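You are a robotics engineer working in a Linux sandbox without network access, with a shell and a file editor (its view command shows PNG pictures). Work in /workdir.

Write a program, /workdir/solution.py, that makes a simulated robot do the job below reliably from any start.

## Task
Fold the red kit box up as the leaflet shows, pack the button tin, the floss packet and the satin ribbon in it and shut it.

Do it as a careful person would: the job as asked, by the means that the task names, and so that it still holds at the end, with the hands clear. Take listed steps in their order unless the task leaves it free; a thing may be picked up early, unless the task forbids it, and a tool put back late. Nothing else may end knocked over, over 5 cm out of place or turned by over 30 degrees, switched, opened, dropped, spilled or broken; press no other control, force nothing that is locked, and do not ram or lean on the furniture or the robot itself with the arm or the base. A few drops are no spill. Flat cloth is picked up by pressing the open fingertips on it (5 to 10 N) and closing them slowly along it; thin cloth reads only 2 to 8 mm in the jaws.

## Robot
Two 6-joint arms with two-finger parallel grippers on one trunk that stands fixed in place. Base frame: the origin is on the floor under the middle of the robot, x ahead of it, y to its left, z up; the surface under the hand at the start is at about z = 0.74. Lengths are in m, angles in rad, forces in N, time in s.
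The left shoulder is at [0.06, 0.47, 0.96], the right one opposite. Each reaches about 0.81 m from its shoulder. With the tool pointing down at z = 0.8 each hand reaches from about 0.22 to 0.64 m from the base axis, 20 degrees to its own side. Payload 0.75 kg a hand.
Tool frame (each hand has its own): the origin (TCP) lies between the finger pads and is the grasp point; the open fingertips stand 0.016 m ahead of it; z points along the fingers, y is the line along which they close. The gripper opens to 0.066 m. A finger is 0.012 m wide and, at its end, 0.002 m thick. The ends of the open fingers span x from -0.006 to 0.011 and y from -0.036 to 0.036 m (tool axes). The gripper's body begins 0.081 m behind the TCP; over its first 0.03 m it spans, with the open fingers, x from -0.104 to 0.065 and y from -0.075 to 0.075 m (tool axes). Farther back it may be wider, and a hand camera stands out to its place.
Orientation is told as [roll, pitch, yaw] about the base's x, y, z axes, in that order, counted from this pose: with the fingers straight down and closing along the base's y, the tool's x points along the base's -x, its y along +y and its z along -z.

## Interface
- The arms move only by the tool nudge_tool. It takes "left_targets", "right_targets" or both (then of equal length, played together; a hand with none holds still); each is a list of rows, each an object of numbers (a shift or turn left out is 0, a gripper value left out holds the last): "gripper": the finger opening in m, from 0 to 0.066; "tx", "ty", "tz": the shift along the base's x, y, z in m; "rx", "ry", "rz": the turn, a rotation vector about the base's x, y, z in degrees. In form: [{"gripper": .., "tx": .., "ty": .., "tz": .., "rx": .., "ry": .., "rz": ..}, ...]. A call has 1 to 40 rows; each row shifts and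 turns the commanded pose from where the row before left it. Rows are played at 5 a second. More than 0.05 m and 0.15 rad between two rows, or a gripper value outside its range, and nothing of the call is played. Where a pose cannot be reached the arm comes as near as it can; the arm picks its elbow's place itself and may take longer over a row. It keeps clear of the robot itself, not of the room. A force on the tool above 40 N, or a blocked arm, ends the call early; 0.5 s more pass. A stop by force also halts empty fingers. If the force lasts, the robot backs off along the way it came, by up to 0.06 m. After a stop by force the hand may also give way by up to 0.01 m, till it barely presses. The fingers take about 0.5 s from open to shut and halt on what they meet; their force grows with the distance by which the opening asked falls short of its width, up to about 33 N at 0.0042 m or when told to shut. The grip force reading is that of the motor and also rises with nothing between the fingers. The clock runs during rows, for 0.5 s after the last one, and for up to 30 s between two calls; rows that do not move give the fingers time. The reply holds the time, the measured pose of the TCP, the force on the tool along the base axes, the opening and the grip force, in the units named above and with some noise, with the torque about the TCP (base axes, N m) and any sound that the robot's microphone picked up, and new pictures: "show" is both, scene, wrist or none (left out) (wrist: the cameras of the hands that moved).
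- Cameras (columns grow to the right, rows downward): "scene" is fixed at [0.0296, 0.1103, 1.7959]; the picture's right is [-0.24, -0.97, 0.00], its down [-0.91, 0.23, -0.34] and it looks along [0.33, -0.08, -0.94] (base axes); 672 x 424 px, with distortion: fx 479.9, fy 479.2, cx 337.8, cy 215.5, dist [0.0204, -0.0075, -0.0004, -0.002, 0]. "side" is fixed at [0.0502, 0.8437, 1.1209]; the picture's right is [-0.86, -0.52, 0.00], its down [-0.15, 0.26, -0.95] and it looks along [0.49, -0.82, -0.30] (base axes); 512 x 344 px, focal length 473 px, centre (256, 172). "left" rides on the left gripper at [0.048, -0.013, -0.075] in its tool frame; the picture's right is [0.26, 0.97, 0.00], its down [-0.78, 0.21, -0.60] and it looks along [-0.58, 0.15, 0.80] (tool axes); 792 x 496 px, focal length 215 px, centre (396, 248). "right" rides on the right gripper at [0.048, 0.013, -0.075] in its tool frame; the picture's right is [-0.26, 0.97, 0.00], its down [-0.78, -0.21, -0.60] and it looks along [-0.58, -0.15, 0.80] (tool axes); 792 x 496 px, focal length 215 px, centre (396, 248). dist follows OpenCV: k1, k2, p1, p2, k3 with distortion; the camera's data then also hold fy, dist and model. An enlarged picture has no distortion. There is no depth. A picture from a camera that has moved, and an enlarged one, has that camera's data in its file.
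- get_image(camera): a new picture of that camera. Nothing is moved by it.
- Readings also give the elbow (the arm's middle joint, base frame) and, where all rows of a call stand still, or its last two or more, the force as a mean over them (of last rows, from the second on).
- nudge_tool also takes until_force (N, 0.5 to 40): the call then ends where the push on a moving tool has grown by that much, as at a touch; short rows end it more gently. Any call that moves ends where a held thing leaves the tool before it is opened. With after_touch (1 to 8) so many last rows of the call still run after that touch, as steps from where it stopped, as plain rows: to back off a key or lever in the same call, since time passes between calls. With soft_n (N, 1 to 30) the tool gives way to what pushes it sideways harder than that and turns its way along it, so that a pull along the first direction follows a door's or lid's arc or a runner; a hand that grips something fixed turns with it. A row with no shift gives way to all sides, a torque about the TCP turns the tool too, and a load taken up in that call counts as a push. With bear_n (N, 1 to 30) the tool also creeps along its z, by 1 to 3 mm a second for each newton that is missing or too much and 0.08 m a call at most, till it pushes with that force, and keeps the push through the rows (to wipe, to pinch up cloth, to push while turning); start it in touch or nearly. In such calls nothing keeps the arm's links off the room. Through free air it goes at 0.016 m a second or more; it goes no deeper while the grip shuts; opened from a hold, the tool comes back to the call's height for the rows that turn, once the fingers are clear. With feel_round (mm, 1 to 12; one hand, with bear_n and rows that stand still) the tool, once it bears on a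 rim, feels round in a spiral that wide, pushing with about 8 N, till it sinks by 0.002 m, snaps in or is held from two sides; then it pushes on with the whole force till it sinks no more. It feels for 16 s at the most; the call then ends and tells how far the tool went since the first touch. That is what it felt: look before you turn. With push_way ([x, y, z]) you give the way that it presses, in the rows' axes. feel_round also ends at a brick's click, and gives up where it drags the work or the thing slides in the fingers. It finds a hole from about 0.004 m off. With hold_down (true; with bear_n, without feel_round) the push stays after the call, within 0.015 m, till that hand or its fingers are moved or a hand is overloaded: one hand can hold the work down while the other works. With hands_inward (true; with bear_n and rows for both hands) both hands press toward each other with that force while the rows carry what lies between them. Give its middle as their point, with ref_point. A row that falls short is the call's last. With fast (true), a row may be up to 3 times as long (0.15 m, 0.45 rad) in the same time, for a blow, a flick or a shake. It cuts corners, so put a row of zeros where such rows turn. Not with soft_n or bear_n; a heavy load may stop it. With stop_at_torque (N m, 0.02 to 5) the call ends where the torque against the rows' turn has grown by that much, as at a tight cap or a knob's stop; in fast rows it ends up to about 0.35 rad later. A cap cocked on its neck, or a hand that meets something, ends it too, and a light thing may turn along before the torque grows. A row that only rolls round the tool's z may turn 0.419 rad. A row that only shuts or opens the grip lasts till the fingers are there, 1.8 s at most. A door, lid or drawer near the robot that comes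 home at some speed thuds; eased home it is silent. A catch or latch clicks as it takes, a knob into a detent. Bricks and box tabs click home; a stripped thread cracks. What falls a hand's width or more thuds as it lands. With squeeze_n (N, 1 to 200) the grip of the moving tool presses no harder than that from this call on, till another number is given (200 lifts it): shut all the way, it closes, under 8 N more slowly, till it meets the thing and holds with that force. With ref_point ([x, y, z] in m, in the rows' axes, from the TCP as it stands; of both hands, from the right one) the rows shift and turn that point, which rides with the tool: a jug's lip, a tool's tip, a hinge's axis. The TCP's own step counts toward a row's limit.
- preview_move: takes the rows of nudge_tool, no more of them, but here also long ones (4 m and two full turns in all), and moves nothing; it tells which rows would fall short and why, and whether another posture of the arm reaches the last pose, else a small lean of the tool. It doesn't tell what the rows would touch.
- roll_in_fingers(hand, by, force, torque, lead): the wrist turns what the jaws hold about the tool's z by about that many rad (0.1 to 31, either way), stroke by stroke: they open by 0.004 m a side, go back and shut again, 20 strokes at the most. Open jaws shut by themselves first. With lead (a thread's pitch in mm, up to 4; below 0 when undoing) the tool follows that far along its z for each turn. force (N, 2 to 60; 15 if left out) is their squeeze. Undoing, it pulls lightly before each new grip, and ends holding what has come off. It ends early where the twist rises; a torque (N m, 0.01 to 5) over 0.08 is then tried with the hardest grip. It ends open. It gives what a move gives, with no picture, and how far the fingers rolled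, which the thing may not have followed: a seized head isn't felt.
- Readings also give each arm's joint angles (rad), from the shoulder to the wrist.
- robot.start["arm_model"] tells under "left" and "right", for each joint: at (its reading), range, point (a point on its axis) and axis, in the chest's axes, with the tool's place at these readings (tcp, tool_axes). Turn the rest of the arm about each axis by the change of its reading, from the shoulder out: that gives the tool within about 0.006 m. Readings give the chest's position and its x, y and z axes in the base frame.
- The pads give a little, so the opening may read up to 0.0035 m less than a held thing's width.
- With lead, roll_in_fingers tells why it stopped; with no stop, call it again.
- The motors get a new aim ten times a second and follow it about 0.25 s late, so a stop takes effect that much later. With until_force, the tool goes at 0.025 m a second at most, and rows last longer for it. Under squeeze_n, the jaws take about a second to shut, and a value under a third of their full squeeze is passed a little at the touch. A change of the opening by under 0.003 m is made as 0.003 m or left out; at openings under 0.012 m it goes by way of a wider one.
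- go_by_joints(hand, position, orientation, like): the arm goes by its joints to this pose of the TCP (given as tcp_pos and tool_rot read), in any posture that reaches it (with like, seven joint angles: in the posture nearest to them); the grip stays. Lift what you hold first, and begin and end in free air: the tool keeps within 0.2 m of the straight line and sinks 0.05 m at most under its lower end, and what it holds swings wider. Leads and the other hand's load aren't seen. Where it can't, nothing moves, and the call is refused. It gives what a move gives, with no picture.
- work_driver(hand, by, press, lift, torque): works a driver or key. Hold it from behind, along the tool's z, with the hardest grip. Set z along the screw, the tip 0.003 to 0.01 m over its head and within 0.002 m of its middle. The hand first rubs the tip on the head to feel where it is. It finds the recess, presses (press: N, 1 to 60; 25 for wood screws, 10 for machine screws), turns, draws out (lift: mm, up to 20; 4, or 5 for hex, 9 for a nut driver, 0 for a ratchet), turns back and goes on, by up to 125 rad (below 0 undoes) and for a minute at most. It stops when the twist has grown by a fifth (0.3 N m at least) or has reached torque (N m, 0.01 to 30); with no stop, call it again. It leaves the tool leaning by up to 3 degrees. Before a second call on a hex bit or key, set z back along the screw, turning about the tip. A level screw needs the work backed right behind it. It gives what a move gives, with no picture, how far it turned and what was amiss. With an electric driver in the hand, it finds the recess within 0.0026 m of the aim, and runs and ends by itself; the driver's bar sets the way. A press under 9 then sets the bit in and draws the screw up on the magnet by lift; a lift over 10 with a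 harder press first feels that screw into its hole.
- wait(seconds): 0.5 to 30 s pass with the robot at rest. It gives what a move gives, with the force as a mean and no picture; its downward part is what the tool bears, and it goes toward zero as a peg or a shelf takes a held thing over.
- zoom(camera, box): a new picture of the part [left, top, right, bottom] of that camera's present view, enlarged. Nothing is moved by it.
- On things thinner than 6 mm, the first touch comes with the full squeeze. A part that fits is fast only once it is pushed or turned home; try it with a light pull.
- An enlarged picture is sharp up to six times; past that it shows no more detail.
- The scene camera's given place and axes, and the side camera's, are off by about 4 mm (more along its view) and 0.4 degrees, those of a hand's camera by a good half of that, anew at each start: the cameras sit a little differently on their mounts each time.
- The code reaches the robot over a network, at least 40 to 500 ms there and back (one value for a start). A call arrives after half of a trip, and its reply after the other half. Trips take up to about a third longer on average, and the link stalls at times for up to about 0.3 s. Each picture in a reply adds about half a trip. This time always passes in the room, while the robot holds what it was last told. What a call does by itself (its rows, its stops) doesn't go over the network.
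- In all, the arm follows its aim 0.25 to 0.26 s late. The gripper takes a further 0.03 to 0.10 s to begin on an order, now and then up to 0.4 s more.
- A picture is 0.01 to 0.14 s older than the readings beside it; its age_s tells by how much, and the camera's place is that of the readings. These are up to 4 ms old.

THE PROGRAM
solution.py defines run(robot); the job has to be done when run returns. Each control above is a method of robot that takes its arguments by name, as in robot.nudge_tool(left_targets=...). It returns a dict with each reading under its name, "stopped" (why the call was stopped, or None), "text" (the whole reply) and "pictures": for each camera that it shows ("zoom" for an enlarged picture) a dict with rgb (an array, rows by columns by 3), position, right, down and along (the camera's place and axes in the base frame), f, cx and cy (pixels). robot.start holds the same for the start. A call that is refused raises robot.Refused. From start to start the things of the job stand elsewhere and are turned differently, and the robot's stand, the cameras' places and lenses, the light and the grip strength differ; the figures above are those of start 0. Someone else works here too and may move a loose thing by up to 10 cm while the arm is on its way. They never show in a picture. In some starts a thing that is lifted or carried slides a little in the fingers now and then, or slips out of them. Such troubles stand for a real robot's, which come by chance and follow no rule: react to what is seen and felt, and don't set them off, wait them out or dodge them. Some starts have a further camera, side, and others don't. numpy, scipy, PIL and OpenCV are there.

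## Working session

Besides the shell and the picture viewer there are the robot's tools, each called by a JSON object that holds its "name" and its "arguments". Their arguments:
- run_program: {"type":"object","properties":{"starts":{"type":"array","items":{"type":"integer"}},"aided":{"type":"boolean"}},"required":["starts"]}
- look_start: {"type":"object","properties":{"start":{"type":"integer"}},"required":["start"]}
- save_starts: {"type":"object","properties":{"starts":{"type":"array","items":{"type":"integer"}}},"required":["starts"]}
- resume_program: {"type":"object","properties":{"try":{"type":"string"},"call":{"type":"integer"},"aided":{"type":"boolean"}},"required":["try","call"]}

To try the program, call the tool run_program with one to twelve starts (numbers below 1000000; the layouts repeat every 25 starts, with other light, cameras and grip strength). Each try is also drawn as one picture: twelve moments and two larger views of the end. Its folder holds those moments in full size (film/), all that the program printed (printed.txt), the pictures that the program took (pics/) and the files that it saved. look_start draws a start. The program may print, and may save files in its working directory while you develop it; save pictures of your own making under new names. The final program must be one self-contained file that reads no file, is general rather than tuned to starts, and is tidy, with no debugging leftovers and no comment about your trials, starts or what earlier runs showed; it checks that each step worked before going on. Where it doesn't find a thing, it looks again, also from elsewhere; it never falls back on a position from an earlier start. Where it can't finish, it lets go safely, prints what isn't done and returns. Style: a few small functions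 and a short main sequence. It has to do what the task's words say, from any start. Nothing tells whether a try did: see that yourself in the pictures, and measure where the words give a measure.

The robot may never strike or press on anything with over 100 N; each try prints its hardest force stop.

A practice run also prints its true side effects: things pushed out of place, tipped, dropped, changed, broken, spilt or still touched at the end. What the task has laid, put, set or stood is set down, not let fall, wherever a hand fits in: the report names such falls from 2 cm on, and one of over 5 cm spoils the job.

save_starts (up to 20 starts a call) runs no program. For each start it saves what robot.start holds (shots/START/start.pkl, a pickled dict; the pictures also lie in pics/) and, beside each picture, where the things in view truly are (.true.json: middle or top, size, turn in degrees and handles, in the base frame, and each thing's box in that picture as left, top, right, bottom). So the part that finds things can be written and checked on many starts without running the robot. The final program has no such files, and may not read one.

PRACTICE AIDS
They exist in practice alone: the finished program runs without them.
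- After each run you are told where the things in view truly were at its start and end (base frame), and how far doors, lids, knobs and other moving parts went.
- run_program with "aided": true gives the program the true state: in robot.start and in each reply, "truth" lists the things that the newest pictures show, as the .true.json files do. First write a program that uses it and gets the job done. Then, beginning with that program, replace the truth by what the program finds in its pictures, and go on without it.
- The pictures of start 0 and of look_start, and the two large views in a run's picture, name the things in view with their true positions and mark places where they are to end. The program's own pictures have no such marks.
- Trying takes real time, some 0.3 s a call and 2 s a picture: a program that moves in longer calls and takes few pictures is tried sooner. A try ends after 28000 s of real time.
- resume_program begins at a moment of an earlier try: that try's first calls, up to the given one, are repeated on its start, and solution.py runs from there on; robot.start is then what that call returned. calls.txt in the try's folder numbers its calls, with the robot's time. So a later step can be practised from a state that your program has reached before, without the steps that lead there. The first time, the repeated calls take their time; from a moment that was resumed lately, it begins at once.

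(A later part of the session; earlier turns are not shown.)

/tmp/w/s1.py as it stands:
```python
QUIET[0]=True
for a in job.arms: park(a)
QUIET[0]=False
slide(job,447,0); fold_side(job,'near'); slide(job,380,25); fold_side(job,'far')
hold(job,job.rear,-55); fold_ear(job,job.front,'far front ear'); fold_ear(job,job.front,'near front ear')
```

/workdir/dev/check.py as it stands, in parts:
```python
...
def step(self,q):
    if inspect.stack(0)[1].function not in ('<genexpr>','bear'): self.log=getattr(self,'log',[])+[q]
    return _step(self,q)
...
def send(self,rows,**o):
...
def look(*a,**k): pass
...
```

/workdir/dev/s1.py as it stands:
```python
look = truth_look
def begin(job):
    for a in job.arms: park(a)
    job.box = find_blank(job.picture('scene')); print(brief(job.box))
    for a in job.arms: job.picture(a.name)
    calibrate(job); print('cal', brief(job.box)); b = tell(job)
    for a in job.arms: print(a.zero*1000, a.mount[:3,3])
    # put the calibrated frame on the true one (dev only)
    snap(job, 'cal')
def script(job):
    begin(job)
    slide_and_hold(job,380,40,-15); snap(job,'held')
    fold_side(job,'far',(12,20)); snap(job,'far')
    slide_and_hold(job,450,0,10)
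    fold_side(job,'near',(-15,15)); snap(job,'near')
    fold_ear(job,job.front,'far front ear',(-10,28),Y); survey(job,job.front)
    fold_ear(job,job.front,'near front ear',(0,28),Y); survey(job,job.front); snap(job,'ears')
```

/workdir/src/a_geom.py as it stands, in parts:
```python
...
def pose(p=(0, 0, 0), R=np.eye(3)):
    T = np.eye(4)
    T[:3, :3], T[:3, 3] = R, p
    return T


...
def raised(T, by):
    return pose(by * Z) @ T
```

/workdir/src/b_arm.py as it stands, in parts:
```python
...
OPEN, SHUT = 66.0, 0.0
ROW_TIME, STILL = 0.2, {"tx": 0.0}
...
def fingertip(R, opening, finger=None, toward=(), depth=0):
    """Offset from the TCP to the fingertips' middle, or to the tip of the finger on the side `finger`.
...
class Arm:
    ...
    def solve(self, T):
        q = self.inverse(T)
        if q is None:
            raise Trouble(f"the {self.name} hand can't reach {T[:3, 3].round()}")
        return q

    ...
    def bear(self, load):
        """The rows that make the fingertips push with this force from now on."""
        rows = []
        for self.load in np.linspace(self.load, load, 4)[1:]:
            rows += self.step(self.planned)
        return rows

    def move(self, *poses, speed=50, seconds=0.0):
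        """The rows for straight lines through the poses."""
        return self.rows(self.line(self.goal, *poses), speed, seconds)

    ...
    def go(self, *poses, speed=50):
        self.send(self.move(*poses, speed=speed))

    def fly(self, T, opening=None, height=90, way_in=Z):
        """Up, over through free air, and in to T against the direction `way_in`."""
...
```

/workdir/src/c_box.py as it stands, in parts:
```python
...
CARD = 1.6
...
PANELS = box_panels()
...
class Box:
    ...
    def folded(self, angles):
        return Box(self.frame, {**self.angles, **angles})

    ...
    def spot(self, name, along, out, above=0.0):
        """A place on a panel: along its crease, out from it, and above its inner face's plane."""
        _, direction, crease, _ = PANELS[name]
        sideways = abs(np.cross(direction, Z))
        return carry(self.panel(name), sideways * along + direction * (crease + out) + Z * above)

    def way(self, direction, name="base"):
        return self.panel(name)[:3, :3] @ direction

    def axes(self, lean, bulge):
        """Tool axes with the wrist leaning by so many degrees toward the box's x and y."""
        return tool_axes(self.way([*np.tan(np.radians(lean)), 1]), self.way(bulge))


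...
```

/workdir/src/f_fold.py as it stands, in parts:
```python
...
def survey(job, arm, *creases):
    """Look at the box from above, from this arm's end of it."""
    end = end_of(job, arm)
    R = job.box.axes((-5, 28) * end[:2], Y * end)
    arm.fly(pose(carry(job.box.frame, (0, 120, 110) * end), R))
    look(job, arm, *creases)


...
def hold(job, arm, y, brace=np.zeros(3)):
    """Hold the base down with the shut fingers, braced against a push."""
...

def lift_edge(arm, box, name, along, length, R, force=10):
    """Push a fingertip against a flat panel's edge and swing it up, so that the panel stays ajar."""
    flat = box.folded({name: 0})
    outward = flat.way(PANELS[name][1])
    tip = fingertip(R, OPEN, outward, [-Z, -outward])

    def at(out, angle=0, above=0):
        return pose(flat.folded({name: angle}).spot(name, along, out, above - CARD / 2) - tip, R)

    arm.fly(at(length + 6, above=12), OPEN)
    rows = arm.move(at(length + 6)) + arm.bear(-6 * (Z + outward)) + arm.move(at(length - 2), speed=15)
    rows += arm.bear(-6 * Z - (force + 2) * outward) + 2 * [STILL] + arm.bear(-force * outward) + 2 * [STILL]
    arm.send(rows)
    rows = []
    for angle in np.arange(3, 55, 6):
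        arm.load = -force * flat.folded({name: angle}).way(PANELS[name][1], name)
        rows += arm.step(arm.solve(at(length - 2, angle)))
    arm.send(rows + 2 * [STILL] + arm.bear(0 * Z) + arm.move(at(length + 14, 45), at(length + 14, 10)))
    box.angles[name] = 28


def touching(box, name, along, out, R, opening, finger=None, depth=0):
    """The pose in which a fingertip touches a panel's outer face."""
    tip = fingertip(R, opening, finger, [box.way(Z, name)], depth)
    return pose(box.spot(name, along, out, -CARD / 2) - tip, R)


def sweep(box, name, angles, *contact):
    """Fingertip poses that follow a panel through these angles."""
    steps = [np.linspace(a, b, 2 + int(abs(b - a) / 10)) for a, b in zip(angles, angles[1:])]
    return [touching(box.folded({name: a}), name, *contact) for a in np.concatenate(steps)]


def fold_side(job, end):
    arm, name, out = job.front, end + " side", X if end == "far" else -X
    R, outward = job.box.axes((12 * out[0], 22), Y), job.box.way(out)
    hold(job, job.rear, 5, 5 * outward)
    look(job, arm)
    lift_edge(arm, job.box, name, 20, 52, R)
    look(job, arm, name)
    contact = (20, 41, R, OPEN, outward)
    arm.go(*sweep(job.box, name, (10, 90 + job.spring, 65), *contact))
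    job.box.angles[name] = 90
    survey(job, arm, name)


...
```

```bash
cd /workdir && python3 - <<'E'
s=open('src/f_fold.py').read()
old=s[s.index("def lift_edge("):s.index("def touching(")]
new='''def lift_edge(arm, box, name, along, length, R, push):
    """Push a fingertip against a flat panel's edge and swing it up, so that the panel stays ajar."""
    flat = box.folded({name: 0})
    outward, force = flat.way(PANELS[name][1]), flat.way(push)
    tip = fingertip(R, OPEN, outward, [-Z, -outward])

    def at(out, angle=0, above=0):
        return pose(flat.folded({name: angle}).spot(name, along, out, above - CARD / 2) - tip, R)

    arm.fly(at(length + 6, above=12), OPEN)
    rows = arm.move(at(length + 6)) + arm.bear(-6 * (Z + outward)) + arm.move(at(length - 2), speed=15)
    arm.send(rows + arm.bear(force - 6 * Z - 2 * outward) + 2 * [STILL] + arm.bear(force) + 2 * [STILL])
    rows = []
    for angle in np.arange(3, 55, 6):
        arm.load = flat.folded({name: angle}).way(push, name)
        rows += arm.step(arm.solve(at(length - 2, angle)))
    arm.send(rows + 2 * [STILL] + arm.bear(0 * Z) + arm.move(at(length + 14, 45), at(length + 14, 10)))
    box.angles[name] = 28


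'''
s=s.replace(old,new)
s=s.replace('''    hold(job, job.rear, 5, 5 * outward)
    look(job, arm)
    lift_edge(arm, job.box, name, 20, 52, R)
    look(job, arm, name)
    contact = (20, 41, R, OPEN, outward)''','''    push = -10 * out - 3.5 * Y
    hold(job, job.rear, -40, job.box.way(-0.5 * push))
    look(job, arm)
    lift_edge(arm, job.box, name, 10, 52, R, push)
    look(job, arm, name)
    contact = (10, 41, R, OPEN, outward)''')
s+='''

def fold_front(job):
    arm, R = job.front, job.box.axes((0, 18), X)
    hold(job, job.rear, -55, job.box.way(5 * Y))
    look(job, arm)
    lift_edge(arm, job.box, "inner", 0, 50, R, -10 * Y)
    look(job, arm, "inner")
    outward = job.box.way(Y)
    R = job.box.axes((0, 30), X)
    bent = job.box.folded({"inner": 12})
    path = sweep(bent, "front", (0, 92), 0, 0, R, OPEN, outward)
    path = [touching(bent.folded({"front": a}), "inner", 0, 34, R, OPEN, outward) for a in range(0, 93, 7)]
    arm.go(*path)
    look(job, arm, "front")
    R = job.box.axes((0, 5), X)
    upright = job.box.folded({"front": 90})
    path = [touching(upright.folded({"rim": a / 2, "inner": a / 2}), "inner", 0, 36, R, OPEN, outward) for a in range(30, 136, 7)]
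    arm.go(*path)
    look(job, arm, "rim")
    arm.go(raised(arm.goal, 60))
    survey(job, arm, "front", "rim", "inner")
'''
open('src/f_fold.py','w').write(s)
E
sed -i 's/slide(job,380,25)/slide(job,380,35)/' /tmp/w/s1.py; echo "fold_front(job)" >> /tmp/w/s1.py; python3 dev/check.py 1 /tmp/w/s1.py | grep -v slide
```

```text
fly<hold<fold_side                     L n15 q2<0.82 q4 0.6 q5 0.69..0.84 q6 2.0 | table 53 |
hold<fold_side                         L n 7 q2<0.85 q4 0.6 q5 0.69..0.71 q6 1.9 | table 38 |
fly<lift_edge<fold_side                F n11 q2<0.65 q4 0.6 q5 0.39..0.71 q6 2.5 |  |
lift_edge<fold_side                    F n22 q2<0.69 q4 0.1 q5 0.36..0.38 q6 2.5 | table 54 hand 57 |
lift_edge<fold_side                    F n22 q2<0.68 q4 0.1 q5 0.38..0.49 q6 2.5 | table 56 hand 53 |
go<fold_side                           F n16 q2<0.71 q4 0.2 q5 0.38..0.57 q6 2.5 | table 58 hand 34 | fing near side 1
fly<survey<fold_side                   F n 9 q2<0.65 q4 0.6 q5 0.51..0.71 q6 2.4 | hand 43 | fing near side 18
fly<hold<fold_side                     L n15 q2<0.76 q4 0.6 q5 0.58..0.73 q6 2.1 | table 53 |
hold<fold_side                         L n 7 q2<0.79 q4 0.6 q5 0.57..0.59 q6 2.0 | table 38 |
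fly<lift_edge<fold_side                F n14 q2<1.10 q4 0.7 q5 0.58..1.36 q6 2.2 | hand 49 leaf 57 |
lift_edge<fold_side                    F n22 q2<1.12 q4 0.5 q5 1.19..1.24 q6 2.1 | table 54 hand 50 leaf 53 |
lift_edge<fold_side                    F n22 q2<1.13 q4 0.5 q5 1.18..1.28 q6 2.1 | table 56 hand 37 leaf 50 |
go<fold_side                           F n16 q2<1.11 q4 0.5 q5 1.04..1.25 q6 2.1 | table 58 hand 34 leaf 54 | fing far side 1
fly<survey<fold_side                   F n11 q2<0.90 q4 0.7 q5 0.58..1.20 q6 2.1 | hand 31 | fing far side 18
let_up<hold                            L n 8 q2<0.78 q4 0.6 q5 0.58..0.60 q6 2.0 | table 43 |
fly<hold                               L n 9 q2<0.73 q4 0.6 q5 0.58..0.74 q6 2.1 | table 53 |
hold                                   L n 7 q2<0.76 q4 0.6 q5 0.56..0.57 q6 1.9 | table 38 |
fly<fold_ear                           F n 9 q2<0.72 q4 0.7 q5 0.58..0.93 q6 1.8 |  | fing far front ear 20
go<fold_ear                            F n17 q2<0.72 q4 0.5 q5 0.69..0.84 q6 1.9 |  | fing far front ear 0
fly<survey<fold_ear                    F n 7 q2<0.57 q4 0.7 q5 0.58..0.80 q6 1.9 |  | fing far front ear 20
fly<fold_ear                           F n 7 q2<0.32 q4 0.7 q5 0.39..0.58 q6 2.0 | slab 29 | fing near front ear 20
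go<fold_ear                            F n17 q2<0.47 q4 0.7 q5 0.39..0.53 q6 1.9 | slab 29 | fing near front ear 0
fly<survey<fold_ear                    F n 7 q2<0.40 q4 0.7 q5 0.52..0.63 q6 1.9 |  | fing near front ear 20
let_up<hold<fold_front                 L n 8 q2<0.75 q4 0.6 q5 0.56..0.59 q6 1.9 | table 43 |
fly<hold<fold_front                    L n 8 q2<0.73 q4 0.6 q5 0.58..0.72 q6 2.1 | table 53 |
hold<fold_front                        L n 7 q2<0.76 q4 0.6 q5 0.56..0.57 q6 1.9 | table 38 |
fly<lift_edge<fold_front               F n20 q2<0.47 q4 0.7 q5 0.57..0.74 q6 1.7 |  |
lift_edge<fold_front                   F n22 q2<0.51 q4 0.5 q5 0.55..0.57 q6 0.1 |  |
lift_edge<fold_front                   F n22 q2<0.51 q4 0.5 q5 0.56..0.65 q6 0.3 |  |
go<fold_front                          F n20 q2<0.49 q4 0.9 q5 0.55..0.70 q6 0.3 |  | fing inner 0
go<fold_front                          F n14 q2<0.76 q4 0.5 q5 0.73..1.10 q6 0.9 | hand 2 | fing far front ear 24
go<fold_front                          F n 9 q2<0.75 q4 0.1 q5 1.00..1.12 q6 0.9 | hand 5 |
fly<survey<fold_front                  F n18 q2<0.66 q4 0.7 q5 0.58..1.12 q6 1.7 | hand 22 |
clock 179
```

```bash
cd /workdir; ls; ls src dev runs; cat src/a_geom.py src/b_arm.py
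```

```text
dev
pics
runs
shots
solution.py
src
start0
dev:
check.py
common.py
e1.py
e2.py
e3.py
e4.py
e5.py
e6.py
harness.py
kin.py
lib0.py
lib1.py
mk.py
mont.py
off.py
p.sh
s1.py
s2.py
s3.py
s4.py
s5.py
s6.py
s7.py
s8.py
show.sh
vis0.py

runs:
002_start0
003_start0
004_start0
005_start0
006_start0
007_start0
008_start0
009_start0
010_start0
011_start0
011_start1
011_start6
012_start0
012_start6
013_start6
014_start0
014_start6
015_start0
015_start6
015_start7
016_start0
017_start0
017_start6
017_start7
018_start31
018_start56
018_start6
019_start6

src:
a_geom.py
b_arm.py
c_box.py
d_vision.py
e_job.py
f_fold.py
"""Fold the red kit box, pack the tin, the floss and the ribbon, and shut it.

Lengths are in mm and angles in degrees, except joint angles (rad).
"""
import cv2
import numpy as np
from scipy.optimize import least_squares
from scipy.spatial.transform import Rotation

TABLE = 740.0
X, Y, Z = np.eye(3)
inv, norm = np.linalg.inv, np.linalg.norm


class Trouble(Exception):
    """A step did not work."""


# ---------------------------------------------------------------- geometry

def unit(v):
    return np.asarray(v, float) / norm(v)


def pose(p=(0, 0, 0), R=np.eye(3)):
    T = np.eye(4)
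    T[:3, :3], T[:3, 3] = R, p
    return T


def carry(T, points):
    return np.asarray(points) @ T[:3, :3].T + T[:3, 3]


def twist(x):
    """Pose from a shift and a rotation vector in degrees."""
    return pose(x[:3], cv2.Rodrigues(np.radians(np.asarray(x[3:6], float)))[0])


def turn(axis, angle, about=(0, 0, 0)):
    T = twist([0, 0, 0, *(angle * unit(axis))])
    return pose(about - T[:3, :3] @ about, T[:3, :3])


def rotation_between(A, B):
    return np.degrees(Rotation.from_matrix(B[:3, :3] @ A[:3, :3].T).as_rotvec())


def blend(A, B, share):
    R = twist([0, 0, 0, *(share * rotation_between(A, B))])[:3, :3] @ A[:3, :3]
    return pose(A[:3, 3] + share * (B[:3, 3] - A[:3, 3]), R)


def raised(T, by):
    return pose(by * Z) @ T


# -------------------------------------------------------------------- arms

UPPER_ARM, ELBOW_BEND, FOREARM, HAND = np.hypot(300, 60), np.arctan2(60, 300), 300.0, 200.0
JOINT_LOW = np.array([-3.0, -1.7, 0.3, -2.8, 0.25, -2.95])
JOINT_HIGH = np.array([3.0, 1.19, 3.0, 2.8, 2.1, 2.95])
JOINT_LAG = np.array([6, 11, 7.5, 3, 2.5, 5]) * 1e-3
JOINT_STIFFNESS = np.array([85, 240, 240, 60, 125, 40]) * 1e3
OPEN, SHUT = 66.0, 0.0
ROW_TIME, STILL = 0.2, {"tx": 0.0}


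def about_y(a):
    return np.array([[np.cos(a), 0, np.sin(a)], [0, 1, 0], [-np.sin(a), 0, np.cos(a)]])


def about_z(a):
    return np.array([[np.cos(a), -np.sin(a), 0], [np.sin(a), np.cos(a), 0], [0, 0, 1]])


def tool_axes(back, bulge):
    """Tool axes with the wrist toward `back` and the gripper's bulky side toward `bulge`."""
    z = -unit(back)
    y = unit(np.cross(bulge, z))
    return np.array([np.cross(y, z), y, z]).T


def fingertip(R, opening, finger=None, toward=(), depth=0):
    """Offset from the TCP to the fingertips' middle, or to the tip of the finger on the side `finger`.

    For each direction in `toward`, it is moved out to the surface of the fingers' last `depth` mm.
    """
    sides = (1, -1) if finger is None else (np.sign(R[:, 1] @ finger),)
    corners = np.array([R @ [x, side * (opening / 2 + y), 16 - d] for d in (0, depth) for side in sides
                        for x in (-3.5 - 0.4 * d, 7.5 + 0.25 * d) for y in (-0.35 + 0.1 * d, 1.15 + 0.45 * d)])
    middle = corners[:len(corners) // 2].mean(axis=0)
    return middle + sum((way * max((corners - middle) @ way) for way in toward), np.zeros(3))


class Arm:
    """One arm: its kinematics, its calibration and the moves that it makes."""

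    def __init__(self, robot, name):
        self.robot, self.name = robot, name
        self.side = 1 if name == "left" else -1
        self.shoulder = np.array([60.0, 470.0 * self.side, 960.0])
        self.zero, self.mount = np.zeros(6), np.eye(4)
        self.drag, self.load = np.array([0, 1.0, 0, 0, 0, 0]), np.zeros(3)
        self.take_readings(robot.start)
        self.planned = self.joints
        self.aim = self.forward(self.command(self.planned))

    def take_readings(self, reply):
        a, s = reply[self.name + "_joint angles"], self.side
        self.joints = np.array([-s * a[0], a[1], a[3], -s * a[4], a[5], -s * a[6]])
        self.opening = 1000 * reply[self.name + "_gripper_width"]

    def forward(self, q):
        forearm = about_z(q[0]) @ about_y(q[1] + q[2])
        R = forearm @ about_z(q[3]) @ about_y(q[4]) @ about_z(q[5])
        elbow = self.shoulder + about_z(q[0]) @ about_y(q[1] + ELBOW_BEND)[:, 2] * UPPER_ARM
        return pose(elbow + forearm[:, 2] * FOREARM + R[:, 2] * HAND, R)

    def inverse(self, T):
        """The joint readings that put the tool at T, or None if it is out of reach."""
        w = T[:3, 3] - T[:3, 2] * HAND - self.shoulder
        d = norm(w)
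        if not 100 < d < UPPER_ARM + FOREARM:
            return None
        lift = np.arccos((UPPER_ARM ** 2 + d ** 2 - FOREARM ** 2) / (2 * UPPER_ARM * d))
        elbow = np.arccos((UPPER_ARM ** 2 + FOREARM ** 2 - d ** 2) / (2 * UPPER_ARM * FOREARM))
        q = [np.arctan2(w[1], w[0]), np.arccos(w[2] / d) - lift - ELBOW_BEND, np.pi - elbow + ELBOW_BEND]
        M = (about_z(q[0]) @ about_y(q[1] + q[2])).T @ T[:3, :3]
        q += [np.arctan2(M[1, 2], M[0, 2]), np.arccos(np.clip(M[2, 2], -1, 1)), np.arctan2(M[2, 1], -M[2, 0])]
        q = np.array(q) - self.zero
        return q if np.all((JOINT_LOW < q) & (q < JOINT_HIGH)) else None

    def reaches(self, *poses):
        return all(self.inverse(T) is not None for T in poses)

    def solve(self, T):
        q = self.inverse(T)
        if q is None:
            raise Trouble(f"the {self.name} hand can't reach {T[:3, 3].round()}")
        return q

    @property
    def goal(self):
        return self.forward(self.planned + self.zero)

    @property
    def tool(self):
        return self.forward(self.joints + self.zero)

    def command(self, q):
        """The joint command that, with sag, friction and the load, brings the joints to q."""
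        T = self.forward(q)
        out = T[:2, 2] @ [np.cos(q[0]), np.sin(q[0])]
        upper, fore = np.sin(q[1] + ELBOW_BEND), np.sin(q[1] + q[2])
        sag = [0, 5.2 * upper + 24.5 * fore + 6.1 * out, 2.9 * fore + 1.3 * out, 0, 4.8 * out, 0]
        levers = np.array([carry(self.forward(q + dq) - T, 16 * Z) for dq in 1e-4 * np.eye(6)]) / 1e-4
        return q - 1e-3 * np.array(sag) + JOINT_LAG * self.drag + levers @ self.load / JOINT_STIFFNESS

    def line(self, start, *poses):
        """Joint path along straight lines from `start` through the poses."""
        path = []
        for A, B in zip((start, *poses), poses):
            steps = 1 + int(max(norm(B[:3, 3] - A[:3, 3]) / 6, norm(rotation_between(A, B)) / 3))
            path += [self.solve(blend(A, B, (k + 1) / steps)) for k in range(steps)]
        return path

    def rows(self, path, speeds, seconds=0.0):
        """Rows that follow a joint path with a gentle start and end."""
        path = np.array([self.planned, *path])
        tools = [self.forward(q) for q in path]
        shift = norm(np.diff([T[:3, 3] for T in tools], axis=0), axis=1) / speeds
        swing = np.array([norm(rotation_between(A, B)) for A, B in zip(tools, tools[1:])]) / 30
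        spin = abs(np.diff(path, axis=0)).max(axis=1) / 0.7
        clock = np.r_[0, np.cumsum(np.max([shift, swing, spin], axis=0) + 1e-9)]
        count = int(np.ceil(max(clock[-1], seconds) / ROW_TIME)) + 2
        k = np.arange(count)
        pace = np.cumsum(np.minimum(1, np.minimum((k + 1) / 2, (count - k) / 4)))
        times = pace / pace[-1] * clock[-1]
        return sum((self.step(np.array([np.interp(t, clock, joint) for joint in path.T])) for t in times), [])

    def step(self, q):
        """The rows that aim the joints at q."""
        self.drag = np.clip(self.drag + (q - self.planned) / 0.005, -1, 1)
        T = self.forward(self.command(q))
        step = np.r_[(T[:3, 3] - self.aim[:3, 3]) / 1000, rotation_between(self.aim, T)]
        parts = 1 + int(max(norm(step[:3]) / 0.049, norm(step[3:]) / 8.5))
        self.planned, self.aim = q, T
        return [dict(zip(("tx", "ty", "tz", "rx", "ry", "rz"), (step / parts).tolist()))] * parts

    def bear(self, load):
        """The rows that make the fingertips push with this force from now on."""
        rows = []
        for self.load in np.linspace(self.load, load, 4)[1:]:
            rows += self.step(self.planned)
        return rows

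    def move(self, *poses, speed=50, seconds=0.0):
        """The rows for straight lines through the poses."""
        return self.rows(self.line(self.goal, *poses), speed, seconds)

    def send(self, rows, **options):
        play({self: rows}, **options)

    def go(self, *poses, speed=50):
        self.send(self.move(*poses, speed=speed))

    def fly(self, T, opening=None, height=90, way_in=Z):
        """Up, over through free air, and in to T against the direction `way_in`."""
        here = self.goal
        top = TABLE + height + 16
        above = pose(way_in * max(0, (top - T[2, 3]) / way_in[2])) @ T
        up = self.line(here, raised(here, max(0, top - here[2, 3])))
        over = list(np.linspace(up[-1], self.solve(above), 30)[1:])
        down = self.line(above, T)
        rows = self.rows(up + over + down, np.repeat([120, 200, 120], [len(up), len(over), len(down)]))
        if opening is not None:
            clear = min(len(rows) - 1, 2 + len(up) // 4)
            rows[clear] = dict(rows[clear], gripper=opening / 1000)
        self.send(rows)
        slack = self.joints - self.planned
        self.aim = self.forward(self.command(self.planned) + 0.3 * slack)

    def grip(self, opening, squeeze=200):
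        """Set the fingers, and return the opening that they came to."""
        self.send([{"gripper": opening / 1000}, STILL], squeeze_n=squeeze)
        return self.opening



def play(plans, **options):
    """Play each arm's rows, all at the same time."""
    count = max(map(len, plans.values()))
    for k in range(0, count, 40):
        targets = {arm.name + "_targets": (rows + [STILL] * count)[k:min(count, k + 40)] for arm, rows in plans.items()}
        reply = next(iter(plans)).robot.nudge_tool(**targets, **options)
        for arm in plans:
            arm.take_readings(reply)
            if reply["stopped"]:
                arm.planned, arm.drag, arm.load = arm.joints, np.zeros(6), np.zeros(3)
                arm.aim = arm.forward(arm.planned)
        if reply["stopped"]:
            raise Trouble(reply["stopped"])
```

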